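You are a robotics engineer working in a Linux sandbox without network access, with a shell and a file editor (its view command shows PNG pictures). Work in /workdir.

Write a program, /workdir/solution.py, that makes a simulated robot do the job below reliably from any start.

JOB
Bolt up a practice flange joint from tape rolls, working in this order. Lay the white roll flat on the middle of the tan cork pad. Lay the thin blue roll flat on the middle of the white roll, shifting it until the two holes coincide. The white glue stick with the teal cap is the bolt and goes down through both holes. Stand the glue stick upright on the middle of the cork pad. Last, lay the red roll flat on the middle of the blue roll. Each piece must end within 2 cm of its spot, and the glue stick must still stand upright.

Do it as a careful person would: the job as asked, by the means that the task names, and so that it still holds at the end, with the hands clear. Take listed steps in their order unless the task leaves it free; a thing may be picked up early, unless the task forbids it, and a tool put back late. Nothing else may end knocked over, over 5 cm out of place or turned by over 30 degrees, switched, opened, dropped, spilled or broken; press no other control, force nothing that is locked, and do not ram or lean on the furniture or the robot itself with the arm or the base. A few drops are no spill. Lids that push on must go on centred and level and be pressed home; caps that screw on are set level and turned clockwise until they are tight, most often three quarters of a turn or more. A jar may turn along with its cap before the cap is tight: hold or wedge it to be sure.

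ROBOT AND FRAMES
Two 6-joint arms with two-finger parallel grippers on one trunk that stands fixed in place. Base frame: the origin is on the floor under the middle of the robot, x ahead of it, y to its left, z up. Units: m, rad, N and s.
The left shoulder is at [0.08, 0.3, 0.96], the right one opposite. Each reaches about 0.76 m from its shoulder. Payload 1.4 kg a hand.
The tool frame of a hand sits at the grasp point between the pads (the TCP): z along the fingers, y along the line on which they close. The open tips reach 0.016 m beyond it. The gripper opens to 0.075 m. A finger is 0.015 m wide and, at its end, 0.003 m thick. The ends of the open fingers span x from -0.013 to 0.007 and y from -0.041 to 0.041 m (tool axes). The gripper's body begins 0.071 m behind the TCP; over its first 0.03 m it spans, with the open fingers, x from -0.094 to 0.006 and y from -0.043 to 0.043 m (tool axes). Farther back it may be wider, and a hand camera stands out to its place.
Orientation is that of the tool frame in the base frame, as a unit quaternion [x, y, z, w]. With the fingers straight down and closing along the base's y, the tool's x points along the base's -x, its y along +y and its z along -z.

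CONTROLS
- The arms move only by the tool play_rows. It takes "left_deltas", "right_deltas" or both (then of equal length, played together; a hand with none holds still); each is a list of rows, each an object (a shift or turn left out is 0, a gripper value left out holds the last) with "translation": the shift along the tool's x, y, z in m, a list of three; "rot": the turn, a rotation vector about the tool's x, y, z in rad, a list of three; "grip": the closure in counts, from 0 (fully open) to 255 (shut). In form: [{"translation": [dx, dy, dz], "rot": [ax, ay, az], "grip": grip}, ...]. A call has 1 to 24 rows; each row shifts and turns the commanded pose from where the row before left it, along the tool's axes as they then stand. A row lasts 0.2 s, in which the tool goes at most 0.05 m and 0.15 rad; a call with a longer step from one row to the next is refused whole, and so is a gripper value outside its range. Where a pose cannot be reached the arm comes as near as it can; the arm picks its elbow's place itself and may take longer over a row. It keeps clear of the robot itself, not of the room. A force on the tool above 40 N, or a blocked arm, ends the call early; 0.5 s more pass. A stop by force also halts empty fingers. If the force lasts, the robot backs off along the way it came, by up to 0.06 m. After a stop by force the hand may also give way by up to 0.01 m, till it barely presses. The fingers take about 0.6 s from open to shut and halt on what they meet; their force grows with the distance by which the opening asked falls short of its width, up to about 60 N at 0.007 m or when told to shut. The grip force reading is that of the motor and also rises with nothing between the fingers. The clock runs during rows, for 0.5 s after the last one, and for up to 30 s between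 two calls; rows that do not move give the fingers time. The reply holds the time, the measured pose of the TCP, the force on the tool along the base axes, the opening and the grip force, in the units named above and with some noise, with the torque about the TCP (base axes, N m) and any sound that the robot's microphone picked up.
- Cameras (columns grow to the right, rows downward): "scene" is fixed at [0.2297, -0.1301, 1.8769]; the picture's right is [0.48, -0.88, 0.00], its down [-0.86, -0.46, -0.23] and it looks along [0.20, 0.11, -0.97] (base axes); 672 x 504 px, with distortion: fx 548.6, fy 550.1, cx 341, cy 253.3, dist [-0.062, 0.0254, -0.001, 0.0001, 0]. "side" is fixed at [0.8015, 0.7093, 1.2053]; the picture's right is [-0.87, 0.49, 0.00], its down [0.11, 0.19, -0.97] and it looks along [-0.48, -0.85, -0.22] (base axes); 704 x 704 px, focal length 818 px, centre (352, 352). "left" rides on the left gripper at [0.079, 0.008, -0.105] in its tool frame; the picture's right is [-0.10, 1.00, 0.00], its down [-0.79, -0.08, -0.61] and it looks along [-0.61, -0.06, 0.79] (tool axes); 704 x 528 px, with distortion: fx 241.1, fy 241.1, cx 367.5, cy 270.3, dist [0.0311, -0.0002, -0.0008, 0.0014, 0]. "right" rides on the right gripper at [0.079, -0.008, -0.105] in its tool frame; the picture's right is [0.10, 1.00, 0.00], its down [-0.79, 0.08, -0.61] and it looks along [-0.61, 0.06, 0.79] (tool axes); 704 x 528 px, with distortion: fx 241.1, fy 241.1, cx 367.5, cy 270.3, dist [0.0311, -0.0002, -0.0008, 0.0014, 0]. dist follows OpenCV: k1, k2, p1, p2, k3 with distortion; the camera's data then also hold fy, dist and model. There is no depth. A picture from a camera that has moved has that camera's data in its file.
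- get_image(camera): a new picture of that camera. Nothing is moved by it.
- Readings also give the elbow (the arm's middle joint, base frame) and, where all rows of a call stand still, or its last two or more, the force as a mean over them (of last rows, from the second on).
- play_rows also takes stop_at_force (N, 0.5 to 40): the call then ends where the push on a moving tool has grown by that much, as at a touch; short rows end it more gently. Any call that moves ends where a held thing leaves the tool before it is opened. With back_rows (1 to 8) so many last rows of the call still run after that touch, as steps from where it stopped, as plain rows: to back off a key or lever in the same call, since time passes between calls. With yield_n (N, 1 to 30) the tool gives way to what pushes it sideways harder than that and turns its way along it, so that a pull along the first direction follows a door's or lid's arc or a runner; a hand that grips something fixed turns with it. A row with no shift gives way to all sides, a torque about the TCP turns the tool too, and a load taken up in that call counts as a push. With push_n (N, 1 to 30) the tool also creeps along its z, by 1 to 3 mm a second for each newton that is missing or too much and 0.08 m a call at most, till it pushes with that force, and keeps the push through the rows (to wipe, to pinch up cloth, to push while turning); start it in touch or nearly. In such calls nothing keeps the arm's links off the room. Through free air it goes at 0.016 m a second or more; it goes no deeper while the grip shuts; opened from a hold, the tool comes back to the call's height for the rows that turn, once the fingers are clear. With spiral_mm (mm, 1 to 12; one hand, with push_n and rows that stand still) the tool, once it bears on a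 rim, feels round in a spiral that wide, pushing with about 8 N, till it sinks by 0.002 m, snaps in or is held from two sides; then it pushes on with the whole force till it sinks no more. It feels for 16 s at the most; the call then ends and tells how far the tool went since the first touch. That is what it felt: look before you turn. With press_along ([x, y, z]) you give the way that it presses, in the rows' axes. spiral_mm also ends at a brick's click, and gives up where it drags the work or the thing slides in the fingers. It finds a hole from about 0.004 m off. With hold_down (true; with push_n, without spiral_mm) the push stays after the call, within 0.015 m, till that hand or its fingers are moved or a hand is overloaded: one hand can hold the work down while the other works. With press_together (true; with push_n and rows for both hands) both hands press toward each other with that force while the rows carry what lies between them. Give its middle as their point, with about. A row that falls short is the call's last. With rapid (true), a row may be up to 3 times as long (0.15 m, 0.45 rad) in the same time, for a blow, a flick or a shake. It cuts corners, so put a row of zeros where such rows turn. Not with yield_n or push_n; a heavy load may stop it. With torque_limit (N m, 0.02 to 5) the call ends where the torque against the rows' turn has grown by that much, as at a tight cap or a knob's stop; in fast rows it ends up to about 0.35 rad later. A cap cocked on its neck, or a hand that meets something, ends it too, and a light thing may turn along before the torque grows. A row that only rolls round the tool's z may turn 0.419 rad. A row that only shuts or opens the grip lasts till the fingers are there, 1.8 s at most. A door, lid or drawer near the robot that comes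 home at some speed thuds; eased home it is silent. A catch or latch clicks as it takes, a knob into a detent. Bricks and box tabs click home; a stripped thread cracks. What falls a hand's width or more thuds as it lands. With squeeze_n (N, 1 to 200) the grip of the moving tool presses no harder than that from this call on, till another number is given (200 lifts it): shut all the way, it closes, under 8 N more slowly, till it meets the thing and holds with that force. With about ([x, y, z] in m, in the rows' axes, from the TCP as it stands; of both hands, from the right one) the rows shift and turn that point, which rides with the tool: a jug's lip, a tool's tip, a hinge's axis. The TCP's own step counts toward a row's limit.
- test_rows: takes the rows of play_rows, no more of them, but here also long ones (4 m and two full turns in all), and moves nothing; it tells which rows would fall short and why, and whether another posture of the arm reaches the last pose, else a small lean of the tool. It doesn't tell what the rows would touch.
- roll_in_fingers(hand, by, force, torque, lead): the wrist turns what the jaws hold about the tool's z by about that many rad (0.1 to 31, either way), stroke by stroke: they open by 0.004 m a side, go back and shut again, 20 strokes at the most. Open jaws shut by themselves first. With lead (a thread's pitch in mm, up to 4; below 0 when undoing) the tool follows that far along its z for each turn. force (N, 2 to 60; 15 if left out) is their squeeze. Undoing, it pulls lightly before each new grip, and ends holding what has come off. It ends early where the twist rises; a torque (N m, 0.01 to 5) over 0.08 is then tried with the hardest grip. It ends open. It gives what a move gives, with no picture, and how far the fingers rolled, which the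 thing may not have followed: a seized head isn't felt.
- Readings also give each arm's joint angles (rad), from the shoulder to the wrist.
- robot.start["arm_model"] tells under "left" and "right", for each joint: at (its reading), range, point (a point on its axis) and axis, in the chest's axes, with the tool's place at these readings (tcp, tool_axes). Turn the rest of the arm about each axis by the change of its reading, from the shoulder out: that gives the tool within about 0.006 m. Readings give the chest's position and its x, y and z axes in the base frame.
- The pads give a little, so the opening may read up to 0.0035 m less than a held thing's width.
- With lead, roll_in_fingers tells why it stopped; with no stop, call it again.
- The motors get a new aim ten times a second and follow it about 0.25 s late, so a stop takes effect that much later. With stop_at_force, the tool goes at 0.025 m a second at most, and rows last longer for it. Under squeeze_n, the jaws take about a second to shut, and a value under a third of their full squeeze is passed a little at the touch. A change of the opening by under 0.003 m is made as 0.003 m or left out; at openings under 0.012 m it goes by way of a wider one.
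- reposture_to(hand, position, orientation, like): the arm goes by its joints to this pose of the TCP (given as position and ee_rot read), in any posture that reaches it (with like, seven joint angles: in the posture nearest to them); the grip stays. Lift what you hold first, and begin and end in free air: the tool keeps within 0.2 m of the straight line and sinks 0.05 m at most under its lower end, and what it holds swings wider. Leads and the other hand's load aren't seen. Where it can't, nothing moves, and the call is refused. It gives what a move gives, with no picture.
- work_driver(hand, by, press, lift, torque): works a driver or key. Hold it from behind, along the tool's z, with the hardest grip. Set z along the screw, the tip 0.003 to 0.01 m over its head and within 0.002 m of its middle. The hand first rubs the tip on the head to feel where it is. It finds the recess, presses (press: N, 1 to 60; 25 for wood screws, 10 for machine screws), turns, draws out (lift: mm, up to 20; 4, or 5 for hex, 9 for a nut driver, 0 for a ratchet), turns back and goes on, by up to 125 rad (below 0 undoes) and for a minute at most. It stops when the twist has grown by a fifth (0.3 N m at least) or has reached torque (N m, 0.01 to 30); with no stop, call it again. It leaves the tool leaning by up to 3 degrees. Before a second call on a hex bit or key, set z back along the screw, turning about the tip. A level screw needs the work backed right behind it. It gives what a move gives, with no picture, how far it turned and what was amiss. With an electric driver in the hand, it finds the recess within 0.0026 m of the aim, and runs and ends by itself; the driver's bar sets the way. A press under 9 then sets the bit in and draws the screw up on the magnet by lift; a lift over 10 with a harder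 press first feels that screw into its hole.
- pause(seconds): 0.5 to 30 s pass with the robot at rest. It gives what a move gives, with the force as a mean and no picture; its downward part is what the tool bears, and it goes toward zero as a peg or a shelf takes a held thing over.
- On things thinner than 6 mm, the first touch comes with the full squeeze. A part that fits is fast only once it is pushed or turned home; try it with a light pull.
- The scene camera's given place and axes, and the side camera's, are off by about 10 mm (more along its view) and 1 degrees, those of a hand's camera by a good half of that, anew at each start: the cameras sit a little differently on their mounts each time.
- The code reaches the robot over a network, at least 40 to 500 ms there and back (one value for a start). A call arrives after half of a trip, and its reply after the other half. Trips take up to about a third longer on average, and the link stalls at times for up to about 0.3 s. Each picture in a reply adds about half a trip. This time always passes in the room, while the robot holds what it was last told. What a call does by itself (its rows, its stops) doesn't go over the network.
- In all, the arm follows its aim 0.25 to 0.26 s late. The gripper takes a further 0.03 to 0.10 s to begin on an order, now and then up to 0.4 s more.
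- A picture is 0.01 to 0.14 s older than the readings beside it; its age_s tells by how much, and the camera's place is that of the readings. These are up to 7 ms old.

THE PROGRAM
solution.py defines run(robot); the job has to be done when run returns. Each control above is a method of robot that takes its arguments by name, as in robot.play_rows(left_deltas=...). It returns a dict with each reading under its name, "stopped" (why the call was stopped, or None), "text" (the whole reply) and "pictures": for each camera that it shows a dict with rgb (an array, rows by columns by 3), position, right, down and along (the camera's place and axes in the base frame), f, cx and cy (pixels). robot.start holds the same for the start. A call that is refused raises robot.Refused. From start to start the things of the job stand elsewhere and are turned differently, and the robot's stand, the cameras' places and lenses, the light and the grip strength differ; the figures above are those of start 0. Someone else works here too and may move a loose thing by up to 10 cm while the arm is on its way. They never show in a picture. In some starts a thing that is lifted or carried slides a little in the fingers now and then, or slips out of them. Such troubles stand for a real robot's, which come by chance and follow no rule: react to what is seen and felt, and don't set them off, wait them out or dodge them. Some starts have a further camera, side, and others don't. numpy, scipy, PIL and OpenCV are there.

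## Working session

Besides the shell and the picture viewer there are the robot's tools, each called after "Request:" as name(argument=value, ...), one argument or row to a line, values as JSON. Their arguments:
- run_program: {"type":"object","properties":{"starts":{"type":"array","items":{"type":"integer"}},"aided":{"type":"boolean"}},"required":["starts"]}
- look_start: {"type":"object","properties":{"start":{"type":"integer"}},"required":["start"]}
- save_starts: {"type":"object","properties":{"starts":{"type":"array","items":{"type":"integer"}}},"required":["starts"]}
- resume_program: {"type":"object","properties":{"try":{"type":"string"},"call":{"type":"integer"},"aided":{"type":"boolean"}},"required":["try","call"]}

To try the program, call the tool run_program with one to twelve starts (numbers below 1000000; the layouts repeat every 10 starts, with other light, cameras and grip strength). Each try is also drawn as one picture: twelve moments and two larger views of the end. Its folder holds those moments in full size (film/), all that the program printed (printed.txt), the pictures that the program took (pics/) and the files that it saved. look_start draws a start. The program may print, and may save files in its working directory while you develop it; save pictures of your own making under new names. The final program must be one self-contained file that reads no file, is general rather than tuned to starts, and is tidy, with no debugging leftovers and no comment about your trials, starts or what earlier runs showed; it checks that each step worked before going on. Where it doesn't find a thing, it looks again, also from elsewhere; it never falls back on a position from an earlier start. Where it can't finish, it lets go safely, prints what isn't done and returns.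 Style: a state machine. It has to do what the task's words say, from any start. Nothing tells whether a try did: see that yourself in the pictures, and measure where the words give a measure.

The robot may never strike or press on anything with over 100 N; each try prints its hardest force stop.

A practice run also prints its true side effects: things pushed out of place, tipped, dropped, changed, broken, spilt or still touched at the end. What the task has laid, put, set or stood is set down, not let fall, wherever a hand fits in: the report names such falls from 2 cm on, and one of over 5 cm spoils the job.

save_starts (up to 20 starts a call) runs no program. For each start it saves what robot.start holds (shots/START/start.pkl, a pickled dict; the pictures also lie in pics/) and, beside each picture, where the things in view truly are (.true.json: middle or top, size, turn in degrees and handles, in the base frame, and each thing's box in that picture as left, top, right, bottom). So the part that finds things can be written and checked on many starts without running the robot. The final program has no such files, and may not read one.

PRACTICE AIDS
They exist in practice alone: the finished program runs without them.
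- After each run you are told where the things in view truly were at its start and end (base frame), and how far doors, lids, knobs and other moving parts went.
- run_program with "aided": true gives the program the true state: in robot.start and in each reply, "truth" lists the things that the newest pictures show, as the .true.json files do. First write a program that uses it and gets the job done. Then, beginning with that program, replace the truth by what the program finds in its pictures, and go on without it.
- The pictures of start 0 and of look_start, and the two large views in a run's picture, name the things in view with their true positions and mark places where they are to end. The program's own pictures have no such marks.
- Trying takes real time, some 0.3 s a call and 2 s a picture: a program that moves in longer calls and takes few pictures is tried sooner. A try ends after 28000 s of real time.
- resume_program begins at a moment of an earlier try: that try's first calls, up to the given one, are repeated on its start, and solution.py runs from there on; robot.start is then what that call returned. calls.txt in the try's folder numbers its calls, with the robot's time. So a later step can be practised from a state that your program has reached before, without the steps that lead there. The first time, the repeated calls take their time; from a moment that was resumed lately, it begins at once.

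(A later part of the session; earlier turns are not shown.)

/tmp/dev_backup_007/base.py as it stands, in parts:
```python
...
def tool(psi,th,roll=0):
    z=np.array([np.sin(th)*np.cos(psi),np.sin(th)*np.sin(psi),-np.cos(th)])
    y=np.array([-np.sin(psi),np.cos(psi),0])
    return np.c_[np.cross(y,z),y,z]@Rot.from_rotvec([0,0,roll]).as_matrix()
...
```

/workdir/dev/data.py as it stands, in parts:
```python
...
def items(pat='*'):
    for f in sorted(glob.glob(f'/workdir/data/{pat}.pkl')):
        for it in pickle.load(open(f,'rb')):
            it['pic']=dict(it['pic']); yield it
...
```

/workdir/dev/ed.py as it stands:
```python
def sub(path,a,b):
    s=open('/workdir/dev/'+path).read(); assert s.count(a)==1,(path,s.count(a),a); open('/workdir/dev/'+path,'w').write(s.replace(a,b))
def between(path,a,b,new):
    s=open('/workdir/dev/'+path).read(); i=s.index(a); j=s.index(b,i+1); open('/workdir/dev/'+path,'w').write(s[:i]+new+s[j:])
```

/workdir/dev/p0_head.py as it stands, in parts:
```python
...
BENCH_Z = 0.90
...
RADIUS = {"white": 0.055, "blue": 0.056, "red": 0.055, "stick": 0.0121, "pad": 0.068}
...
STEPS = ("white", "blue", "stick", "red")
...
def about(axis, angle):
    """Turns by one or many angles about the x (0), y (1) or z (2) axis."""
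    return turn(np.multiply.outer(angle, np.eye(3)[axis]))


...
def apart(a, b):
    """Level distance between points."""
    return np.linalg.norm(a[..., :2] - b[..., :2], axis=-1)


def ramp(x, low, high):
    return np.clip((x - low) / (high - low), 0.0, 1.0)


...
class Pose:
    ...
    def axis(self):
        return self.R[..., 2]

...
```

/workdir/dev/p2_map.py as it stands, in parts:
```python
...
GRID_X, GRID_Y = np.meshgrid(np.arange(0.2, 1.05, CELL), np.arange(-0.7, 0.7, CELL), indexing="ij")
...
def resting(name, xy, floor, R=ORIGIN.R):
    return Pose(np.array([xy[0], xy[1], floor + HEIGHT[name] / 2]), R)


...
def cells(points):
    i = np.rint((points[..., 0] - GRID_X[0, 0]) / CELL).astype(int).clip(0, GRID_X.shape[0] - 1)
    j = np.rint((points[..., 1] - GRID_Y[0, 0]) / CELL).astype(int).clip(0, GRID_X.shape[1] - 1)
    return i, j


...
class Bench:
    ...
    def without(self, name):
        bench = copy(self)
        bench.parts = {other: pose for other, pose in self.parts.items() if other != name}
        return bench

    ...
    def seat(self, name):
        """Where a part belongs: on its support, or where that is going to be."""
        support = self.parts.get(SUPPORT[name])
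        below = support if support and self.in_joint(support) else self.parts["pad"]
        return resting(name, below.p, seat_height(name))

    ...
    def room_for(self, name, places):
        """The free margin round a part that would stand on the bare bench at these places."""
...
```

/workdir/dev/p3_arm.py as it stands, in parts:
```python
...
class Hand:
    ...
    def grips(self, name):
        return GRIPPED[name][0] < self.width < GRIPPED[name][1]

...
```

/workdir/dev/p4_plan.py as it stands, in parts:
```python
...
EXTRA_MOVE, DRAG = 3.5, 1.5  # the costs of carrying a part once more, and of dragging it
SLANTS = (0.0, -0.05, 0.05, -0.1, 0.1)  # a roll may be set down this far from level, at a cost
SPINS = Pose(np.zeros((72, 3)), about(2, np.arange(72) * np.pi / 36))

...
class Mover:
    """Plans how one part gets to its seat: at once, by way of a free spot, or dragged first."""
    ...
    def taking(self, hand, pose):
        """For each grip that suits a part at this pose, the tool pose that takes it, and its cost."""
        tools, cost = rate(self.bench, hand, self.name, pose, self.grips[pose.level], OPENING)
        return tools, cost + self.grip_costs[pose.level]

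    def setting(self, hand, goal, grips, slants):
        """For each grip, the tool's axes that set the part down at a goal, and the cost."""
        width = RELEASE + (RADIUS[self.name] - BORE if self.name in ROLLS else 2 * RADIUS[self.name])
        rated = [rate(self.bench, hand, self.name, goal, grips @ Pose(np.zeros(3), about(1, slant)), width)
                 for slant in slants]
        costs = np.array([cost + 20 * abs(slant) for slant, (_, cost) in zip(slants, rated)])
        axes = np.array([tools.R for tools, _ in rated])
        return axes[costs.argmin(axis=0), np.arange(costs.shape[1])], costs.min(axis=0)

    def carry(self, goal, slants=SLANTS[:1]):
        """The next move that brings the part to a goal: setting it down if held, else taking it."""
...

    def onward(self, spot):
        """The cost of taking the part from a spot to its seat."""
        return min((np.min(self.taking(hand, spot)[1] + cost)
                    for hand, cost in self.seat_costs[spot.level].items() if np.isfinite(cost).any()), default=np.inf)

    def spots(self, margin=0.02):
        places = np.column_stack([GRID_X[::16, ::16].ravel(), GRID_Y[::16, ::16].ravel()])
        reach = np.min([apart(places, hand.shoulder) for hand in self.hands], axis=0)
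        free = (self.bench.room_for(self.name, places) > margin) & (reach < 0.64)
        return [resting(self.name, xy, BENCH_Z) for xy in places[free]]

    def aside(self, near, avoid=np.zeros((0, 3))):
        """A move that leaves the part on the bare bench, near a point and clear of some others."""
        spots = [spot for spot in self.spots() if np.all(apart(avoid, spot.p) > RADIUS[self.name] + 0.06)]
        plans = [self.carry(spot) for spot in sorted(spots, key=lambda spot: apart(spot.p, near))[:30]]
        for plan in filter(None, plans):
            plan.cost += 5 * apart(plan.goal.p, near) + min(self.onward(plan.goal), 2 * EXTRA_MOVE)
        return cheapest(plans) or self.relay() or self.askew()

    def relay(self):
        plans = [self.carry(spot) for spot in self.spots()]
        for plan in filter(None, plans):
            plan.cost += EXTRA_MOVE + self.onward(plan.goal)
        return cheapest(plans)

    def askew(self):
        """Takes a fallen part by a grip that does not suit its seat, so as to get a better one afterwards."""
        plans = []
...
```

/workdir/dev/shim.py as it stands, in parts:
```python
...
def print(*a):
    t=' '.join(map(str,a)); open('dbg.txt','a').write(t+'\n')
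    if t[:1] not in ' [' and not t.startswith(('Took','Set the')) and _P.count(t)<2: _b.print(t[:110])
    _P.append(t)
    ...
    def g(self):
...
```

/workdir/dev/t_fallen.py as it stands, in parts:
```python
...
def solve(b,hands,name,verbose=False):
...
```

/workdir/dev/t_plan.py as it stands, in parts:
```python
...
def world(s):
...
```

Request:
run_program(
  starts=[80,81,82,83,84,85,86,87,88,89,93,97],
)

```text
start 80: the program ran to its end; ended at 262 s after 137 calls; force stops 0; side effects: none; picture: runs/019_start80/film.png
truly, at the start (base frame, m): parcel tape roll middle [0.433, -0.212, 0.924], turned 81.0 degrees; cork pad middle [0.469, -0.045, 0.904], turned -106.0 degrees; masking tape middle [0.617, 0.064, 0.912], turned -79.0 degrees; glue stick middle [0.42, 0.265, 0.948], turned -14.0 degrees; parcel tape roll middle [0.586, -0.268, 0.924], turned -98.0 degrees; wax sponge middle [0.53, 0.224, 0.916]; care cards drawer middle [0.542, -0.46, 0.755], slid to 0.0 (shut 0.0, open 0.32); swing tags drawer middle [0.542, 0.08, 0.755], slid to 0.0 (shut 0.0, open 0.32); open wax tin middle [0.7, 0.31, 0.908], turned -180.0 degrees
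truly, at the end (base frame, m): parcel tape roll middle [0.47, -0.045, 0.932], turned 97.0 degrees; cork pad middle [0.469, -0.045, 0.904], turned -106.0 degrees; masking tape middle [0.472, -0.046, 0.968], turned -83.0 degrees; glue stick middle [0.472, -0.044, 0.956], turned -49.0 degrees; parcel tape roll middle [0.473, -0.047, 1.005], turned -41.0 degrees; wax sponge middle [0.53, 0.224, 0.916]; care cards drawer middle [0.542, -0.46, 0.755], slid to 0.0 (shut 0.0, open 0.32)
truly, parts that move: care cards drawer slides from 0 (shut) to 320 (open) mm: 0 at the start, 0 to 0 on the way, 0 at the end; swing tags drawer slides from 0 (shut) to 320 (open) mm: 0 at the start, 0 to 0 on the way, 0 at the end; sensitivity dial turns from 0 (shut) to 70 (open) degrees: -0 at the start, -0 to -0 on the way, -0 at the end
The joint is done.

start 81: the program ran to its end; ended at 228 s after 141 calls; force stops 0; side effects: none; picture: runs/019_start81/film.png
truly, at the start (base frame, m): parcel tape roll middle [0.551, -0.145, 0.924], turned 171.0 degrees; cork pad middle [0.59, 0.01, 0.904], turned -165.0 degrees; masking tape middle [0.639, 0.17, 0.912], turned -163.0 degrees; glue stick middle [0.52, 0.155, 0.948], turned 139.0 degrees; parcel tape roll middle [0.754, -0.226, 0.924], turned 150.0 degrees; wax sponge middle [0.599, 0.3, 0.916]; care cards drawer middle [0.642, -0.46, 0.755], slid to 0.0 (shut 0.0, open 0.32); swing tags drawer middle [0.642, 0.08, 0.755], slid to 0.0 (shut 0.0, open 0.32); open wax tin middle [0.8, 0.31, 0.908], turned -180.0 degrees
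truly, at the end (base frame, m): parcel tape roll middle [0.592, 0.011, 0.932], turned -161.0 degrees; cork pad middle [0.59, 0.01, 0.904], turned -165.0 degrees; masking tape middle [0.593, 0.009, 0.968], turned 141.0 degrees; glue stick middle [0.594, 0.008, 0.956], turned 124.0 degrees; parcel tape roll middle [0.595, 0.009, 1.005], turned -169.0 degrees; wax sponge middle [0.599, 0.3, 0.916]
truly, parts that move: care cards drawer slides from 0 (shut) to 320 (open) mm: 0 at the start, 0 to 0 on the way, 0 at the end; swing tags drawer slides from 0 (shut) to 320 (open) mm: 0 at the start, 0 to 0 on the way, 0 at the end; sensitivity dial turns from 0 (shut) to 70 (open) degrees: -0 at the start, -0 to -0 on the way, -0 at the end
Drew the red roll nearer.
The joint is done.

start 82: the program ran to its end; ended at 254 s after 144 calls; force stops 0; side effects: none; picture: runs/019_start82/film.png
truly, at the start (base frame, m): parcel tape roll middle [0.548, -0.228, 0.924], turned -84.0 degrees; cork pad middle [0.57, -0.055, 0.904], turned 21.0 degrees; masking tape middle [0.546, 0.103, 0.912], turned -25.0 degrees; glue stick middle [0.515, 0.234, 0.948], turned 90.0 degrees; parcel tape roll middle [0.779, -0.178, 0.924], turned 170.0 degrees; wax sponge middle [0.63, 0.246, 0.916]; care cards drawer middle [0.642, -0.56, 0.755], slid to 0.0 (shut 0.0, open 0.32); swing tags drawer middle [0.642, -0.02, 0.755], slid to 0.0 (shut 0.0, open 0.32); open wax tin middle [0.8, 0.21, 0.908], turned -180.0 degrees
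truly, at the end (base frame, m): parcel tape roll middle [0.571, -0.055, 0.932], turned -62.0 degrees; cork pad middle [0.57, -0.055, 0.904], turned 21.0 degrees; masking tape middle [0.572, -0.054, 0.968], turned -48.0 degrees; glue stick middle [0.574, -0.057, 0.956], turned 64.0 degrees; parcel tape roll middle [0.575, -0.053, 1.005], turned -142.0 degrees; wax sponge middle [0.63, 0.246, 0.916]
truly, parts that move: care cards drawer slides from 0 (shut) to 320 (open) mm: 0 at the start, 0 to 0 on the way, 0 at the end; swing tags drawer slides from 0 (shut) to 320 (open) mm: 0 at the start, 0 to 0 on the way, 0 at the end
Drew the red roll nearer.
The joint is done.

start 83: the program ran to its end; ended at 432 s after 234 calls; force stops 0; side effects: none; picture: runs/019_start83/film.png
truly, at the start (base frame, m): parcel tape roll middle [0.547, -0.286, 0.924], turned -84.0 degrees; cork pad middle [0.644, -0.109, 0.904], turned -84.0 degrees; masking tape middle [0.653, 0.066, 0.912], turned 155.0 degrees; glue stick middle [0.54, 0.02, 0.948], turned 16.0 degrees; parcel tape roll middle [0.815, -0.302, 0.924], turned -142.0 degrees; wax sponge middle [0.63, 0.211, 0.916]; swing tags drawer middle [0.642, 0.03, 0.755], slid to 0.0 (shut 0.0, open 0.32); open wax tin middle [0.8, 0.26, 0.908], turned -180.0 degrees; care cards drawer middle [0.642, -0.51, 0.755], slid to 0.0 (shut 0.0, open 0.32)
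truly, at the end (base frame, m): parcel tape roll middle [0.647, -0.108, 0.932], turned -50.0 degrees; cork pad middle [0.644, -0.109, 0.904], turned -84.0 degrees; masking tape middle [0.65, -0.11, 0.968], turned 151.0 degrees; glue stick middle [0.648, -0.109, 0.956], turned 5.0 degrees; parcel tape roll middle [0.655, -0.109, 1.005], turned -124.0 degrees; wax sponge middle [0.63, 0.211, 0.916]
truly, parts that move: swing tags drawer slides from 0 (shut) to 320 (open) mm: 0 at the start, 0 to 0 on the way, 0 at the end; care cards drawer slides from 0 (shut) to 320 (open) mm: 0 at the start, 0 to 0 on the way, 0 at the end
Drew the blue roll nearer.
Trouble: the right arm stopped: stopped in row 5 (right hand): the held thing left the tool; the commanded pos
The blue roll has slipped out of the fingers.
Drew the blue roll nearer.
Drew the red roll nearer.
The joint is done.

start 84: the program ran to its end; ended at 342 s after 188 calls; force stops 0; side effects: none; picture: runs/019_start84/film.png
truly, at the start (base frame, m): parcel tape roll middle [0.586, -0.178, 0.924], turned 121.0 degrees; cork pad middle [0.601, 0.007, 0.904], turned 89.0 degrees; masking tape middle [0.663, 0.162, 0.912], turned -108.0 degrees; glue stick middle [0.561, 0.235, 0.948], turned -24.0 degrees; parcel tape roll middle [0.756, -0.242, 0.924], turned -137.0 degrees; wax sponge middle [0.68, 0.296, 0.916]; care cards drawer middle [0.692, -0.51, 0.755], slid to 0.0 (shut 0.0, open 0.32); swing tags drawer middle [0.692, 0.03, 0.755], slid to 0.0 (shut 0.0, open 0.32)
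truly, at the end (base frame, m): parcel tape roll middle [0.596, 0.006, 0.932], turned 157.0 degrees; cork pad middle [0.601, 0.007, 0.904], turned 89.0 degrees; masking tape middle [0.6, 0.005, 0.968], turned -143.0 degrees; glue stick middle [0.602, 0.006, 0.956], turned -45.0 degrees; parcel tape roll middle [0.6, 0.003, 1.005], turned -113.0 degrees
truly, parts that move: care cards drawer slides from 0 (shut) to 320 (open) mm: 0 at the start, 0 to 0 on the way, 0 at the end; swing tags drawer slides from 0 (shut) to 320 (open) mm: 0 at the start, 0 to 0 on the way, 0 at the end; sensitivity dial turns from 0 (shut) to 70 (open) degrees: -0 at the start, -0 to -0 on the way, -0 at the end
Trouble: the left arm stopped: stopped in row 5 (left hand): the held thing left the tool; the commanded pose 
The blue roll has slipped out of the fingers.
Drew the red roll nearer.
The joint is done.

start 85: the program ran to its end; ended at 301 s after 196 calls; force stops 0; side effects: none; picture: runs/019_start85/film.png
truly, at the start (base frame, m): parcel tape roll middle [0.55, -0.145, 0.924], turned -58.0 degrees; cork pad middle [0.527, 0.033, 0.904], turned 80.0 degrees; masking tape middle [0.592, 0.209, 0.912], turned 39.0 degrees; glue stick middle [0.557, 0.323, 0.948], turned 50.0 degrees; parcel tape roll middle [0.766, -0.136, 0.924], turned 151.0 degrees; wax sponge middle [0.661, 0.35, 0.916]; care cards drawer middle [0.642, -0.41, 0.755], slid to 0.0 (shut 0.0, open 0.32); swing tags drawer middle [0.642, 0.13, 0.755], slid to 0.0 (shut 0.0, open 0.32); open wax tin middle [0.8, 0.36, 0.908], turned -180.0 degrees
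truly, at the end (base frame, m): parcel tape roll middle [0.533, 0.036, 0.932], turned -54.0 degrees; cork pad middle [0.527, 0.033, 0.904], turned 80.0 degrees; masking tape middle [0.536, 0.035, 0.968], turned 14.0 degrees; glue stick middle [0.535, 0.034, 0.956], turned 27.0 degrees; parcel tape roll middle [0.539, 0.038, 1.005], turned 133.0 degrees; wax sponge middle [0.661, 0.35, 0.916]
truly, parts that move: care cards drawer slides from 0 (shut) to 320 (open) mm: 0 at the start, 0 to 0 on the way, 0 at the end; swing tags drawer slides from 0 (shut) to 320 (open) mm: 0 at the start, 0 to 0 on the way, 0 at the end; sensitivity dial turns from 0 (shut) to 70 (open) degrees: -0 at the start, -0 to -0 on the way, -0 at the end
Trouble: the right arm stopped: stopped in row 2 (right hand): the held thing left the tool; the commanded pos
The white roll has slipped out of the fingers.
Drew the red roll nearer.
The red roll has slid to the fingertips; putting it back.
The joint is done.

start 86: the program ran to its end; ended at 194 s after 132 calls; force stops 0; side effects: none; picture: runs/019_start86/film.png
truly, at the start (base frame, m): parcel tape roll middle [0.539, -0.287, 0.924], turned -3.0 degrees; cork pad middle [0.448, -0.092, 0.904], turned -112.0 degrees; masking tape middle [0.63, 0.0, 0.912], turned -143.0 degrees; glue stick middle [0.472, 0.225, 0.948], turned -177.0 degrees; parcel tape roll middle [0.692, -0.316, 0.924], turned -79.0 degrees; wax sponge middle [0.602, 0.2, 0.916]; care cards drawer middle [0.542, -0.56, 0.755], slid to 0.0 (shut 0.0, open 0.32); swing tags drawer middle [0.542, -0.02, 0.755], slid to 0.0 (shut 0.0, open 0.32); open wax tin middle [0.7, 0.21, 0.908], turned -180.0 degrees
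truly, at the end (base frame, m): parcel tape roll middle [0.449, -0.091, 0.932], turned 26.0 degrees; cork pad middle [0.448, -0.092, 0.904], turned -112.0 degrees; masking tape middle [0.453, -0.093, 0.968], turned -178.0 degrees; glue stick middle [0.453, -0.097, 0.956], turned 153.0 degrees; parcel tape roll middle [0.454, -0.092, 1.005], turned -62.0 degrees; care cards drawer middle [0.542, -0.56, 0.755], slid to 0.0 (shut 0.0, open 0.32); wax sponge middle [0.602, 0.2, 0.916]
truly, parts that move: care cards drawer slides from 0 (shut) to 320 (open) mm: 0 at the start, 0 to 0 on the way, 0 at the end; swing tags drawer slides from 0 (shut) to 320 (open) mm: 0 at the start, 0 to 0 on the way, 0 at the end; sensitivity dial turns from 0 (shut) to 70 (open) degrees: -0 at the start, -0 to -0 on the way, -0 at the end
The joint is done.

start 87: the program ran to its end; ended at 237 s after 165 calls; force stops 0; side effects: none; picture: runs/019_start87/film.png
truly, at the start (base frame, m): parcel tape roll middle [0.533, -0.199, 0.924], turned -6.0 degrees; cork pad middle [0.562, -0.018, 0.904], turned 175.0 degrees; masking tape middle [0.693, 0.178, 0.912], turned 84.0 degrees; glue stick middle [0.525, 0.192, 0.948], turned -176.0 degrees; parcel tape roll middle [0.802, -0.106, 0.924], turned -127.0 degrees; wax sponge middle [0.658, 0.3, 0.916]; care cards drawer middle [0.642, -0.46, 0.755], slid to 0.0 (shut 0.0, open 0.32); swing tags drawer middle [0.642, 0.08, 0.755], slid to 0.0 (shut 0.0, open 0.32); open wax tin middle [0.8, 0.31, 0.908], turned -180.0 degrees
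truly, at the end (base frame, m): parcel tape roll middle [0.564, -0.017, 0.932], turned 16.0 degrees; cork pad middle [0.562, -0.018, 0.904], turned 175.0 degrees; masking tape middle [0.567, -0.019, 0.968], turned 87.0 degrees; glue stick middle [0.568, -0.019, 0.956], turned 169.0 degrees; parcel tape roll middle [0.569, -0.019, 1.005], turned -82.0 degrees; wax sponge middle [0.658, 0.3, 0.916]
truly, parts that move: care cards drawer slides from 0 (shut) to 320 (open) mm: 0 at the start, 0 to 0 on the way, 0 at the end; swing tags drawer slides from 0 (shut) to 320 (open) mm: 0 at the start, 0 to 0 on the way, 0 at the end
Drew the red roll nearer.
The joint is done.

start 88: the program ran to its end; ended at 194 s after 129 calls; force stops 0; side effects: none; picture: runs/019_start88/film.png
truly, at the start (base frame, m): parcel tape roll middle [0.545, -0.218, 0.924], turned -57.0 degrees; cork pad middle [0.539, -0.062, 0.904], turned -95.0 degrees; masking tape middle [0.552, 0.094, 0.912], turned 59.0 degrees; glue stick middle [0.661, 0.173, 0.948], turned -53.0 degrees; parcel tape roll middle [0.701, -0.162, 0.924], turned 86.0 degrees; wax sponge middle [0.63, 0.26, 0.916]; care cards drawer middle [0.642, -0.41, 0.755], slid to 0.0 (shut 0.0, open 0.32); swing tags drawer middle [0.642, 0.13, 0.755], slid to 0.0 (shut 0.0, open 0.32); open wax tin middle [0.8, 0.36, 0.908], turned -180.0 degrees
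truly, at the end (base frame, m): parcel tape roll middle [0.542, -0.061, 0.932], turned -35.0 degrees; cork pad middle [0.539, -0.062, 0.904], turned -95.0 degrees; masking tape middle [0.543, -0.059, 0.968], turned 37.0 degrees; glue stick middle [0.541, -0.061, 0.956], turned -82.0 degrees; parcel tape roll middle [0.547, -0.057, 1.005], turned 82.0 degrees; wax sponge middle [0.63, 0.26, 0.916]; care cards drawer middle [0.642, -0.41, 0.755], slid to 0.0 (shut 0.0, open 0.32)
truly, parts that move: care cards drawer slides from 0 (shut) to 320 (open) mm: 0 at the start, 0 to 0 on the way, 0 at the end; swing tags drawer slides from 0 (shut) to 320 (open) mm: 0 at the start, 0 to 0 on the way, 0 at the end
The joint is done.

start 89: the program ran to its end; ended at 274 s after 155 calls; force stops 0; side effects: none; picture: runs/019_start89/film.png
truly, at the start (base frame, m): parcel tape roll middle [0.58, -0.184, 0.924], turned 180.0 degrees; cork pad middle [0.621, -0.025, 0.904], turned 174.0 degrees; masking tape middle [0.634, 0.104, 0.912], turned -91.0 degrees; glue stick middle [0.58, 0.218, 0.948], turned -74.0 degrees; parcel tape roll middle [0.813, -0.176, 0.924], turned -53.0 degrees; wax sponge middle [0.641, 0.3, 0.916]; care cards drawer middle [0.692, -0.46, 0.755], slid to 0.0 (shut 0.0, open 0.32); swing tags drawer middle [0.692, 0.08, 0.755], slid to 0.0 (shut 0.0, open 0.32)
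truly, at the end (base frame, m): parcel tape roll middle [0.623, -0.025, 0.932], turned -179.0 degrees; cork pad middle [0.621, -0.025, 0.904], turned 174.0 degrees; masking tape middle [0.626, -0.031, 0.968], turned -132.0 degrees; glue stick middle [0.625, -0.03, 0.956], turned -94.0 degrees; parcel tape roll middle [0.629, -0.03, 1.005], turned -57.0 degrees; wax sponge middle [0.641, 0.3, 0.916]
truly, parts that move: care cards drawer slides from 0 (shut) to 320 (open) mm: 0 at the start, 0 to 0 on the way, 0 at the end; swing tags drawer slides from 0 (shut) to 320 (open) mm: 0 at the start, 0 to 0 on the way, 0 at the end; sensitivity dial turns from 0 (shut) to 70 (open) degrees: -0 at the start, -0 to -0 on the way, -0 at the end
Drew the red roll nearer.
The joint is done.

start 93: the program ran to its end; ended at 292 s after 180 calls; force stops 0; side effects: none; picture: runs/019_start93/film.png
truly, at the start (base frame, m): parcel tape roll middle [0.547, -0.286, 0.924], turned -84.0 degrees; cork pad middle [0.644, -0.109, 0.904], turned -84.0 degrees; masking tape middle [0.653, 0.066, 0.912], turned 155.0 degrees; glue stick middle [0.54, 0.02, 0.948], turned 16.0 degrees; parcel tape roll middle [0.815, -0.302, 0.924], turned -142.0 degrees; wax sponge middle [0.63, 0.211, 0.916]; swing tags drawer middle [0.642, 0.03, 0.755], slid to 0.0 (shut 0.0, open 0.32); open wax tin middle [0.8, 0.26, 0.908], turned -180.0 degrees; care cards drawer middle [0.642, -0.51, 0.755], slid to 0.0 (shut 0.0, open 0.32)
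truly, at the end (base frame, m): parcel tape roll middle [0.647, -0.11, 0.932], turned -52.0 degrees; cork pad middle [0.644, -0.109, 0.904], turned -84.0 degrees; masking tape middle [0.651, -0.108, 0.968], turned 145.0 degrees; glue stick middle [0.649, -0.107, 0.956], turned 1.0 degrees; parcel tape roll middle [0.652, -0.109, 1.005], turned -152.0 degrees; wax sponge middle [0.63, 0.211, 0.916]
truly, parts that move: swing tags drawer slides from 0 (shut) to 320 (open) mm: 0 at the start, 0 to 0 on the way, 0 at the end; care cards drawer slides from 0 (shut) to 320 (open) mm: 0 at the start, 0 to 0 on the way, 0 at the end
Trouble: the blue roll is not where it was.
Drew the blue roll nearer.
Drew the red roll nearer.
The joint is done.

start 97: the program ran to its end; ended at 344 s after 202 calls; force stops 0; side effects: none; picture: runs/019_start97/film.png
truly, at the start (base frame, m): parcel tape roll middle [0.533, -0.199, 0.924], turned -6.0 degrees; cork pad middle [0.562, -0.018, 0.904], turned 175.0 degrees; masking tape middle [0.693, 0.178, 0.912], turned 84.0 degrees; glue stick middle [0.525, 0.192, 0.948], turned -176.0 degrees; parcel tape roll middle [0.802, -0.106, 0.924], turned -127.0 degrees; wax sponge middle [0.658, 0.3, 0.916]; care cards drawer middle [0.642, -0.46, 0.755], slid to 0.0 (shut 0.0, open 0.32); swing tags drawer middle [0.642, 0.08, 0.755], slid to 0.0 (shut 0.0, open 0.32); open wax tin middle [0.8, 0.31, 0.908], turned -180.0 degrees
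truly, at the end (base frame, m): parcel tape roll middle [0.566, -0.017, 0.932], turned 16.0 degrees; cork pad middle [0.562, -0.018, 0.904], turned 175.0 degrees; masking tape middle [0.569, -0.018, 0.968], turned 43.0 degrees; glue stick middle [0.567, -0.021, 0.956], turned 168.0 degrees; parcel tape roll middle [0.57, -0.018, 1.005], turned -84.0 degrees; wax sponge middle [0.658, 0.3, 0.916]
truly, parts that move: care cards drawer slides from 0 (shut) to 320 (open) mm: 0 at the start, 0 to 0 on the way, 0 at the end; swing tags drawer slides from 0 (shut) to 320 (open) mm: 0 at the start, 0 to 0 on the way, 0 at the end
Trouble: the white roll is not where it was.
Trouble: the left arm stopped: stopped in row 7 (left hand): the held thing left the tool; the commanded pose 
The blue roll has slipped out of the fingers.
Drew the red roll nearer.
The joint is done.
```

```bash
cd /workdir/dev && cat t_plan.py t_fallen.py data.py lib.py
```

```text
from lib import *
from base import things
class R: pass
def world(s):
    d=pickle.load(open(f'../shots/{s}/start.pkl','rb')); r=R(); r.start=d
    T=things({'truth':json.load(open(f'../shots/{s}/pics/000_scene.true.json'))}); T['stick']=T.pop('glue')
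    p=d['pictures']['scene']; cam=camera_pose(p); v=View(p,cam); b=Bench()
    cam=overhead_pose(p); v=View(p,cam); f=b.find(v,'white'); v=View(p,cam.shifted(T['white']-f.p))
    b.parts={k:Pose(c,np.eye(3)) for k,c in T.items()}; b.parts['pad']=b.find(v,'pad')
    hands=[Hand(r,n) for n in('left','right')]
    for h in hands: h.doubt*=0.01; h.hide_in(v)
    b.map_things(v)
    return b,hands
def desc(p):
    if p is None: return 'NONE'
    z=p.tool.axis; rad=p.tool.p-p.hand.shoulder
    return f"{p.hand.side[0]} cost {p.cost:.2f} tilt {np.degrees(np.arccos(-z[2])):.0f} off {np.degrees(np.arctan2(z[1],z[0])-np.arctan2(rad[1],rad[0])):.0f} roll {np.degrees(np.arcsin(p.tool.R[2,1])):.0f} slack {p.hand.slack(p.tool)*1e3:.0f} goal {p.goal.p[:2].round(3)}"
if __name__=='__main__':
  for s in map(int,sys.argv[1:]):
    b,hands=world(s); h=hands[0]
    for name in STEPS:
        for it in range(3):
            t0=time.time(); p=next_move(b,hands,name); kind='none' if p is None else 'WAY '+p.name if p.name!=name else 'drag' if p.means=='drag' else 'direct' if apart(p.goal.p,b.seat(name).p)<.001 else 'relay'
            print(s,name,kind,desc(p),round(time.time()-t0,1))
            if p is None: break
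            b.parts[p.name]=p.goal
            if kind=='direct': break
"""t_fallen.py NAME LAYOUT... : can the planner bring a roll home that fell round the stack?"""
from t_plan import *
def fallen(b,name,bearing,lean,gap=0.0):
    c=b.parts['pad'].p; out=heading(np.array(bearing))
    if lean==0:
        base=0.111 if name!='white' else 0.09
        xy=c+(base+gap)*out; best=None
        for l in np.arange(0,0.2,0.01):
            R=turn(l*np.cross(UP,out)); p=Pose(xy.copy(),R); p=p.shifted((BENCH_Z-underside(name,p))*UP)
            if part_distance('pad',b.parts['pad'],skin(name,p)).min()>-0.0005: return p if l>0.03 else resting(name,xy,BENCH_Z)
        return p
    R=turn(lean*np.cross(UP,out))
    for d in np.arange(0.16,0.0,-0.001):
        p=Pose(c+d*out,R); p=p.shifted((BENCH_Z-underside(name,p))*UP)
        if b.overlap(name,p)>0: return p
def solve(b,hands,name,verbose=False):
    trail=''
    for it in range(5):
        p=next_move(b,hands,name)
        if verbose: print('     ',p and (p.name,p.means),desc(p))
        if p is None: return trail+'X'
        if p.name!=name: trail+='w'; b.parts[p.name]=p.goal; continue
        if p.means=='drag': trail+='d'; b.parts[name]=p.goal; continue
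        if apart(p.goal.p,b.seat(name).p)<.001: return trail+'.'
        if p.goal is b.parts[name]:
            trail+='a'; h=p.hand; h.held,h.hold=name,p.tool.inverse()@b.parts.pop(name)
            q=next_move(b,hands,name); h.held=None
            if q is None: return trail+'X'
            b.parts[name]=resting(name,q.goal.p,BENCH_Z); continue
        trail+='r'; b.parts[name]=p.goal
    return trail+'X'
def stacked(s,name):
    b,hands=world(s)
    for n in STEPS[:STEPS.index(name)]: b.parts[n]=b.seat(n)
    del b.parts[name]
    return b,hands
if __name__=='__main__':
  name=sys.argv[1]; B=list(range(-180,180,30)); tot=bad=0
  for s in map(int,sys.argv[2:]):
    b0,hands=stacked(s,name); print(s,name,b0.parts['pad'].p[:2].round(2),' '.join(f'{x:5d}' for x in B))
    for lean,gap in ((0,0),(0,0.03),(35,0),(65,0)) if name=='red' else ((0,0),(25,0),(55,0)) if name=='blue' else ((0,0),):
        row=[]
        for x in B:
            b=b0.without(name); p=fallen(b,name,np.radians(x),np.radians(lean),gap)
            if p is None or b.overlap(name,p)>0.004 or b.thing_gaps[0][0][cells(p.p)]<0.04: row.append('-'); continue
            b.parts[name]=p; row.append(solve(b,hands,name)); tot+=1; bad+='X' in row[-1]
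        print(f'   lean {lean:2d} gap {gap:.2f}',' '.join(f'{r:>5s}' for r in row),flush=True)
  print('bad',bad,'of',tot)
from lib import *
import os
def PP(t): return None if t is None else Pose(*t)
def items(pat='*'):
    for f in sorted(glob.glob(f'/workdir/data/{pat}.pkl')):
        for it in pickle.load(open(f,'rb')):
            it['pic']=dict(it['pic']); yield it
def picture(it): return dict(it['pic'],rgb=cv2.imread(it['pic']['file'])[...,::-1])
import glob,pickle,json,sys,time
for _f in sorted(glob.glob('/workdir/dev/p[0-9]_*.py')): exec(compile(open(_f).read(),_f,'exec'))
np.set_printoptions(precision=4,suppress=True,linewidth=170)
from mont import mont
def overlay(im,view,model,pose,col=(0,255,0)):
    pts,px,n,c,cr=laid_out(view,model,pose)
    off,w=find_edges(view,px,n,c,cr,2.5)
    for p,o,ww,s in zip(px,off,w,view.shows(px)):
        if s: cv2.circle(im,tuple(np.rint(p*16).astype(int).tolist()),18,col if (ww>.5 and abs(o)<1.5) else (255,0,255),-1,cv2.LINE_AA,4)
    return im
def bgr(pic): return np.ascontiguousarray(pic['rgb'][...,::-1])
def tcp_pose(l,n): return Pose(np.array(l[n+'_position']),Rotation.from_quat(l[n+'_ee_rot']).as_matrix())
```

```bash
cd /workdir/dev && cat > t_layouts.py <<'E'
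"""t_layouts.py SEED COUNT: random layouts x stands; can the planner finish?"""
from t_fallen import *
OFF={0:(0,0),1:(.1,0),2:(.1,-.1),3:(.1,-.05),4:(.15,-.05),5:(.1,.05),6:(0,-.1),7:(.1,0),8:(.1,.05),9:(.15,0)}
RANGE=dict(white=((.425,.55),(-.28,-.11)),pad=((.42,.56),(-.12,.07)),blue=((.43,.64),(.03,.22)),stick=((.41,.57),(.06,.34)),red=((.58,.72),(-.28,-.07)))
W={}
def layout(rng,far=False):
    while True:
        s=int(rng.choice([1,5,7,9,4,2]))
        if s not in W: W[s]=world(s)
        b0,hands=W[s]; b=b0.without('x'); b.parts={}
        off=np.array([rng.choice([.1,.15] if far else [0,.05,.1,.1,.15]),rng.choice([-.1,-.05,0,.05,.1])])
        for h in hands: h.offset[:2]=np.array(OFF[s])-off
        for n in ('pad','white','blue','red','stick'):
            for _ in range(50):
                xy=np.array([rng.uniform(*r) for r in RANGE[n]])+OFF[s]; p=resting(n,xy,BENCH_Z,about(2,rng.uniform(0,3.14)) if n=='pad' else np.eye(3))
                if b.room_for(n,p.p)>0.012 and min(apart(p.p,h.shoulder) for h in hands)<0.75 and all(apart(p.p,q.p)>RADIUS[n]+RADIUS[o]+.02 for o,q in b.parts.items()): b.parts[n]=p; break
        if len(b.parts)==5: return s,off,b,hands
if __name__=='__main__':
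    rng=np.random.default_rng(int(sys.argv[1])); bad=0
    for i in range(int(sys.argv[2])):
        s,off,b,hands=layout(rng,len(sys.argv)>3); D={n:round(float(min(apart(p.p,h.shoulder) for h in hands)),3) for n,p in b.parts.items()}; out=[]
        for name in STEPS:
            t=solve(b,hands,name); out.append(t); b.parts[name]=b.seat(name)
        bad+='X' in ''.join(out)
        print(i,s,off,D,' '.join(out),'  <<<<' if 'X' in ''.join(out) else '',flush=True)
    print('bad',bad)
E
(OMP_NUM_THREADS=1 timeout 550 python t_layouts.py 1 40 > /tmp/l1.txt 2>&1 &  OMP_NUM_THREADS=1 timeout 550 python t_layouts.py 2 40 far > /tmp/l2.txt 2>&1; wait); grep "<<<\|bad\|Error" /tmp/l1.txt /tmp/l2.txt; wc -l /tmp/l?.txt; awk '{print $(NF-3),$(NF-2),$(NF-1),$NF}' /tmp/l1.txt | sort | uniq -c | sort -rn | head -20
```

```text
/tmp/l1.txt:15 4 [0.15 0.  ] {'pad': 0.635, 'white': 0.568, 'blue': 0.575, 'red': 0.703, 'stick': 0.664} . X r. d.   <<<<
/tmp/l1.txt:16 9 [0.15 0.1 ] {'pad': 0.683, 'white': 0.601, 'blue': 0.654, 'red': 0.737, 'stick': 0.596} d. X . dd.   <<<<
/tmp/l1.txt:23 5 [0.15 0.  ] {'pad': 0.609, 'white': 0.643, 'blue': 0.715, 'red': 0.748, 'stick': 0.586} . d. . X   <<<<
/tmp/l1.txt:bad 3
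/tmp/l2.txt:8 4 [0.15 0.  ] {'pad': 0.643, 'white': 0.587, 'blue': 0.566, 'red': 0.734, 'stick': 0.538} . X . d.   <<<<
/tmp/l2.txt:19 5 [0.15 0.  ] {'pad': 0.646, 'white': 0.597, 'blue': 0.731, 'red': 0.743, 'stick': 0.572} . X . d.   <<<<
/tmp/l2.txt:21 4 [0.15 0.  ] {'pad': 0.659, 'white': 0.597, 'blue': 0.635, 'red': 0.744, 'stick': 0.532} . X . d.   <<<<
/tmp/l2.txt:22 1 [0.15 0.1 ] {'pad': 0.691, 'white': 0.579, 'blue': 0.685, 'red': 0.726, 'stick': 0.556} . X r. X   <<<<
/tmp/l2.txt:25 9 [0.15 0.1 ] {'pad': 0.698, 'white': 0.586, 'blue': 0.681, 'red': 0.726, 'stick': 0.531} . X r. X   <<<<
/tmp/l2.txt:30 1 [ 0.15 -0.1 ] {'pad': 0.65, 'white': 0.588, 'blue': 0.701, 'red': 0.715, 'stick': 0.556} . X . d.   <<<<
/tmp/l2.txt:35 4 [0.1 0.1] {'pad': 0.658, 'white': 0.553, 'blue': 0.573, 'red': 0.743, 'stick': 0.481} . . . X   <<<<
/tmp/l2.txt:bad 7
  41 /tmp/l1.txt
  41 /tmp/l2.txt
  82 total
     12 . . . d.
     12 . . . .
      5 . wd. . d.
      3 . d. . d.
      2 d. . . d.
      2 . d. r. d.
      1 d. d. . d.
      1 d. . X <<<<
      1 X r. d. <<<<
      1 X . dd. <<<<awk: cmd. line:1: (FILENAME=/tmp/l1.txt FNR=41) fatal: attempt to access field -1
```

```bash
cd /workdir/dev && cat > t_reach.py <<'E'
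"""How far from the shoulder can each part be seated, given it lies at an easy spot?"""
from t_fallen import *
b0,hands=world(9); h=hands[1]
for name in STEPS:
    row=[]
    for dist in np.arange(0.60,0.75,0.01):
        b=b0.without('x'); pad=resting('pad',(0.621,-0.025),BENCH_Z); b.parts={'pad':pad}
        for n in STEPS[:STEPS.index(name)]: b.parts[n]=b.seat(n)
        b.parts[name]=resting(name,(0.575,-0.19),BENCH_Z)
        for hh in hands: hh.offset[0]=0
        dx=np.sqrt(dist**2-0.275**2)-0.541
        for hh in hands: hh.offset[0]=-dx
        m=Mover(b,hands,name); p=m.carry(m.seat,m.slants)
        row.append(f'{dist:.2f}:'+('X' if p is None else f'{p.cost:.1f}/{np.degrees(np.arccos(-p.tool.axis[2])):.0f}'))
    print(name,' '.join(row),flush=True)
E
OMP_NUM_THREADS=1 python t_reach.py
```

```text
white 0.60:0.7/50 0.61:1.3/53 0.62:1.8/53 0.63:2.7/56 0.64:3.5/59 0.65:4.2/59 0.66:4.9/62 0.67:6.1/62 0.68:7.1/62 0.69:8.4/62 0.70:X 0.71:X 0.72:X 0.73:X 0.74:X 0.75:X
blue 0.60:2.0/53 0.61:2.3/53 0.62:3.0/53 0.63:3.7/53 0.64:4.5/53 0.65:5.5/53 0.66:7.2/53 0.67:X 0.68:X 0.69:X 0.70:X 0.71:X 0.72:X 0.73:X 0.74:X 0.75:X
stick 0.60:1.9/65 0.61:2.1/65 0.62:2.3/70 0.63:2.5/70 0.64:2.8/70 0.65:3.3/70 0.66:3.7/75 0.67:4.3/75 0.68:5.0/75 0.69:X 0.70:X 0.71:X 0.72:X 0.73:X 0.74:X 0.75:X
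red 0.60:2.8/56 0.61:3.3/59 0.62:3.9/62 0.63:4.5/62 0.64:5.3/62 0.65:6.1/62 0.66:7.0/62 0.67:X 0.68:X 0.69:X 0.70:X 0.71:X 0.72:X 0.73:X 0.74:X 0.75:X
```

```bash
cd /workdir/dev && cat > t_case.py <<'E'
from t_layouts import *
def case(seed,k,far):
    rng=np.random.default_rng(seed)
    for i in range(k+1): s,off,b,hands=layout(rng,far)
    return s,off,b,hands
if __name__=='__main__':
  for a in sys.argv[1:]:
    seed,k=map(int,a.split(':')); s,off,b,hands=case(seed,k,seed>1)
    print(a,s,off,{n:(p.p[:2]-hands[0].offset[:2]).round(3).tolist() for n,p in b.parts.items()},'edge',b.edge_gap[cells(b.parts['pad'].p)].round(3))
    for name in STEPS:
        b1=b.without('x'); t=solve(b,hands,name)
        if 'X' in t:
            m=Mover(b1,hands,name)
            for h in hands:
                c=m.seat_costs[True][h]; ok=np.isfinite(c); g=m.grips[True]
                print('   ',name,t,h.side,'pad dist',apart(m.seat.p,h.shoulder).round(3),'seat grips',[(round(float(np.degrees(np.arccos(-g.axis[i][2])))),int(np.sign(g.p[i][1]))) for i in np.flatnonzero(ok)],'pick ok',np.isfinite(m.picks[h][1]).sum())
            sp=m.spots(); print('    spots',len(sp),'onward ok',[(s.p[:2]-hands[0].offset[:2]).round(2).tolist() for s in sp if np.isfinite(m.onward(s))][:12])
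        b.parts[name]=b.seat(name)
E
OMP_NUM_THREADS=1 python t_case.py 1:15 1:16 1:23 2:8 2:19 2:21 2:30 2:35
```

```text
1:15 4 [0.15 0.  ] {'pad': [0.662, -0.098], 'white': [0.626, -0.255], 'blue': [0.629, 0.212], 'red': [0.757, -0.214], 'stick': [0.717, 0.206]} edge 0.118
    blue X left pad dist 0.722 seat grips [] pick ok 16
    blue X right pad dist 0.635 seat grips [(44, -1), (47, -1), (50, -1), (53, -1), (56, -1), (59, -1), (62, -1), (44, 1), (47, 1), (50, 1), (53, 1), (56, 1), (59, 1), (62, 1)] pick ok 0
    spots 3 onward ok []
1:16 9 [0.15 0.1 ] {'pad': [0.693, 0.043], 'white': [0.635, -0.125], 'blue': [0.709, 0.227], 'red': [0.782, -0.153], 'stick': [0.655, 0.321]} edge 0.15
    blue X left pad dist 0.683 seat grips [(56, -1), (59, -1), (62, -1), (56, 1), (59, 1), (62, 1)] pick ok 6
    blue X right pad dist 0.721 seat grips [] pick ok 0
    spots 3 onward ok []
1:23 5 [0.15 0.  ] {'pad': [0.633, -0.092], 'white': [0.699, -0.223], 'blue': [0.727, 0.041], 'red': [0.788, -0.124], 'stick': [0.645, 0.333]} edge 0.087
    red X left pad dist 0.694 seat grips [] pick ok 0
    red X right pad dist 0.609 seat grips [(47, -1), (50, -1), (53, -1), (56, -1), (59, -1), (62, -1), (47, 1), (50, 1), (53, 1), (56, 1), (59, 1), (62, 1)] pick ok 0
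    spots 4 onward ok [[0.69, -0.23]]
2:8 4 [0.15 0.  ] {'pad': [0.653, -0.051], 'white': [0.642, -0.226], 'blue': [0.62, 0.218], 'red': [0.777, -0.143], 'stick': [0.598, 0.311]} edge 0.108
    blue X left pad dist 0.689 seat grips [(56, -1), (59, -1), (62, -1), (56, 1), (59, 1), (62, 1)] pick ok 17
    blue X right pad dist 0.643 seat grips [(47, -1), (50, -1), (53, -1), (56, -1), (59, -1), (62, -1), (47, 1), (50, 1), (53, 1), (56, 1), (59, 1), (62, 1)] pick ok 0
    spots 6 onward ok [[0.64, -0.21]]
2:19 5 [0.15 0.  ] {'pad': [0.662, 0.065], 'white': [0.65, -0.206], 'blue': [0.781, 0.176], 'red': [0.773, -0.089], 'stick': [0.631, 0.268]} edge 0.115
    blue X left pad dist 0.646 seat grips [(47, -1), (50, -1), (53, -1), (56, -1), (59, -1), (62, -1), (47, 1), (50, 1), (53, 1), (56, 1), (59, 1), (62, 1)] pick ok 0
    blue X right pad dist 0.703 seat grips [(59, -1), (62, -1), (59, 1), (62, 1)] pick ok 0
    spots 4 onward ok []
2:21 4 [0.15 0.  ] {'pad': [0.661, -0.029], 'white': [0.654, -0.245], 'blue': [0.689, 0.212], 'red': [0.784, -0.127], 'stick': [0.579, 0.184]} edge 0.115
    blue X left pad dist 0.685 seat grips [(56, -1), (59, -1), (62, -1), (56, 1), (59, 1), (62, 1)] pick ok 7
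    blue X right pad dist 0.659 seat grips [(50, -1), (53, -1), (56, -1), (59, -1), (62, -1), (50, 1), (53, 1), (56, 1), (59, 1), (62, 1)] pick ok 0
    spots 4 onward ok [[0.64, -0.21], [0.68, -0.21]]
2:30 1 [ 0.15 -0.1 ] {'pad': [0.655, -0.038], 'white': [0.646, -0.254], 'blue': [0.731, 0.096], 'red': [0.775, -0.31], 'stick': [0.589, 0.126]} edge 0.117
    blue X left pad dist 0.684 seat grips [(56, -1), (59, -1), (62, -1), (56, 1), (59, 1), (62, 1)] pick ok 0
    blue X right pad dist 0.65 seat grips [(47, -1), (50, -1), (53, -1), (56, -1), (59, -1), (62, -1), (47, 1), (50, 1), (53, 1), (56, 1), (59, 1), (62, 1)] pick ok 0
    spots 3 onward ok [[0.65, -0.24], [0.65, -0.2], [0.69, -0.2]]
2:35 4 [0.1 0.1] {'pad': [0.649, -0.007], 'white': [0.589, -0.14], 'blue': [0.633, 0.316], 'red': [0.772, -0.085], 'stick': [0.521, 0.438]} edge 0.155
    red X left pad dist 0.664 seat grips [(59, -1), (62, -1), (59, 1), (62, 1)] pick ok 0
    red X right pad dist 0.658 seat grips [(56, -1), (59, -1), (62, -1), (56, 1), (59, 1), (62, 1)] pick ok 0
    spots 14 onward ok [[0.59, 0.13], [0.59, 0.17], [0.59, 0.21], [0.59, 0.25], [0.59, 0.29], [0.63, 0.17], [0.63, 0.21], [0.63, 0.25], [0.63, 0.29], [0.67, -0.15], [0.67, 0.17], [0.67, 0.21]]
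```

```bash
cd /workdir/dev && python - <<'E'
from ed import sub
sub('p4_plan.py','''SLANTS = (0.0, -0.05, 0.05, -0.1, 0.1)  # a roll may be set down this far from level, at a cost
''','''SLANTS = (0.0, -0.05, 0.05, -0.1, 0.1, -0.16, -0.22)  # a roll may be set down this far from level, at a cost
''')
sub('p4_plan.py','''        costs = np.array([cost + 20 * abs(slant) for slant, (_, cost) in zip(slants, rated)])
''','''        costs = np.array([cost + max(20 * abs(slant), 80 * abs(slant) - 6) for slant, (_, cost) in zip(slants, rated)])
''')
sub('p4_plan.py','''    def onward(self, spot):
        """The cost of taking the part from a spot to its seat."""
        return min((np.min(self.taking(hand, spot)[1] + cost)
                    for hand, cost in self.seat_costs[spot.level].items() if np.isfinite(cost).any()), default=np.inf)

    def spots(self, margin=0.02):
        places = np.column_stack([GRID_X[::16, ::16].ravel(), GRID_Y[::16, ::16].ravel()])
        reach = np.min([apart(places, hand.shoulder) for hand in self.hands], axis=0)
        free = (self.bench.room_for(self.name, places) > margin) & (reach < 0.64)
        return [resting(self.name, xy, BENCH_Z) for xy in places[free]]
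''','''    def onward(self, spot):
        """The cost of taking the part from a spot to its seat; failing that, of having it nearer to a fit hand."""
        fit = {hand: cost for hand, cost in self.seat_costs[True].items() if np.isfinite(cost).any()}
        if not fit:
            return np.inf
        shoulder = min(fit, key=lambda hand: fit[hand].min()).shoulder
        distance = apart(spot.p, shoulder)
        nearer = self.source is None or distance < apart(self.source.p, shoulder) - 0.015
        return min(60 * distance if nearer else np.inf,
                   *(np.min(self.taking(hand, spot)[1] + cost) for hand, cost in fit.items()))

    def spots(self):
        """Free places within reach, one in each square of a coarse grid."""
        squares = np.column_stack([GRID_X[::16, ::16].ravel(), GRID_Y[::16, ::16].ravel()])
        places = squares[:, None] + np.array([[x, y] for x in (0, -0.01, 0.01, -0.02) for y in (0, -0.01, 0.01, -0.02)])
        room = self.bench.room_for(self.name, places).clip(max=0.02)
        places = places[np.arange(len(places)), room.argmax(axis=1)]
        reach = np.min([apart(places, hand.shoulder) for hand in self.hands], axis=0)
        return [resting(self.name, xy, BENCH_Z) for xy in places[(room.max(axis=1) > 0.004) & (reach < 0.66)]]

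    def deposits(self, spots):
        """The moves that leave the part at each of these spots."""
        plans = list(filter(None, map(self.carry, spots)))
        for plan in plans:
            plan.cost += 3 * ramp(self.bench.room_for(self.name, plan.goal.p), 0.02, 0.0)
        return plans
''')
sub('p4_plan.py','''        plans = [self.carry(spot) for spot in sorted(spots, key=lambda spot: apart(spot.p, near))[:30]]
        for plan in filter(None, plans):
''','''        plans = self.deposits(sorted(spots, key=lambda spot: apart(spot.p, near))[:40])
        for plan in plans:
''')
sub('p4_plan.py','''        plans = [self.carry(spot) for spot in self.spots()]
        for plan in filter(None, plans):
''','''        plans = self.deposits(self.spots())
        for plan in plans:
''')
E
grep -n "onward" p*.py; OMP_NUM_THREADS=1 python t_reach.py
(OMP_NUM_THREADS=1 timeout 500 python t_layouts.py 1 40 > /tmp/l1.txt 2>&1 &  OMP_NUM_THREADS=1 timeout 500 python t_layouts.py 2 40 far > /tmp/l2.txt 2>&1; wait); grep "<<<\|bad\|Error" /tmp/l1.txt /tmp/l2.txt; wc -l /tmp/l?.txt; cat /tmp/l?.txt | sed 's/.*} //' | sort | uniq -c | sort -rn | head -30
```

```text
p4_plan.py:151:    def onward(self, spot):
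p4_plan.py:183:            plan.cost += 5 * apart(plan.goal.p, near) + min(self.onward(plan.goal), 2 * EXTRA_MOVE)
p4_plan.py:189:            plan.cost += EXTRA_MOVE + self.onward(plan.goal)
p4_plan.py:213:        onward = self.grip_costs[True] + np.minimum(self.seat_costs[True][taker], EXTRA_MOVE)
p4_plan.py:214:        grips, balls = SPINS @ self.grips[True][onward.argmin()], hand_balls(OPENING)
p4_plan.py:250:                total = cost.min() + 4 * length + awkward + self.onward(goal)
white 0.60:0.7/50 0.61:1.3/53 0.62:1.8/53 0.63:2.7/56 0.64:3.5/59 0.65:4.2/59 0.66:4.9/62 0.67:6.1/62 0.68:7.1/62 0.69:8.4/62 0.70:X 0.71:X 0.72:X 0.73:X 0.74:X 0.75:X
blue 0.60:2.0/53 0.61:2.3/53 0.62:3.0/53 0.63:3.7/53 0.64:4.5/53 0.65:5.5/53 0.66:7.2/53 0.67:11.2/53 0.68:15.4/53 0.69:X 0.70:X 0.71:X 0.72:X 0.73:X 0.74:X 0.75:X
stick 0.60:1.9/65 0.61:2.1/65 0.62:2.3/70 0.63:2.5/70 0.64:2.8/70 0.65:3.3/70 0.66:3.7/75 0.67:4.3/75 0.68:5.0/75 0.69:X 0.70:X 0.71:X 0.72:X 0.73:X 0.74:X 0.75:X
red 0.60:2.8/56 0.61:3.3/59 0.62:3.9/62 0.63:4.5/62 0.64:5.3/62 0.65:6.1/62 0.66:7.0/62 0.67:11.4/62 0.68:12.6/62 0.69:17.0/62 0.70:X 0.71:X 0.72:X 0.73:X 0.74:X 0.75:X
/tmp/l1.txt:23 5 [0.15 0.  ] {'pad': 0.609, 'white': 0.643, 'blue': 0.715, 'red': 0.748, 'stick': 0.586} . d. . dX   <<<<
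/tmp/l1.txt:bad 1
/tmp/l2.txt:19 5 [0.15 0.  ] {'pad': 0.646, 'white': 0.597, 'blue': 0.731, 'red': 0.743, 'stick': 0.572} . ddX . d.   <<<<
/tmp/l2.txt:30 1 [ 0.15 -0.1 ] {'pad': 0.65, 'white': 0.588, 'blue': 0.701, 'red': 0.715, 'stick': 0.556} . wdX . d.   <<<<
/tmp/l2.txt:bad 2
  41 /tmp/l1.txt
  41 /tmp/l2.txt
  82 total
     26 . . . d. 
     13 . . . . 
      7 . wd. . d. 
      7 . d. . d. 
      6 d. . . d. 
      4 . d. r. d. 
      3 r. . . d. 
      2 . d. . dd. 
      2 . d. . . 
      1 r. wd. . d. 
      1 d. d. . dd. 
      1 d. d. . d. 
      1 d. . . dd. 
      1 bad 2
      1 bad 1
      1 . wdX . d.   <<<<
      1 . r. r. d. 
      1 . dr. r. d. 
      1 . ddX . d.   <<<<
      1 . d. . dX   <<<<
      1 . . . dd. 
```

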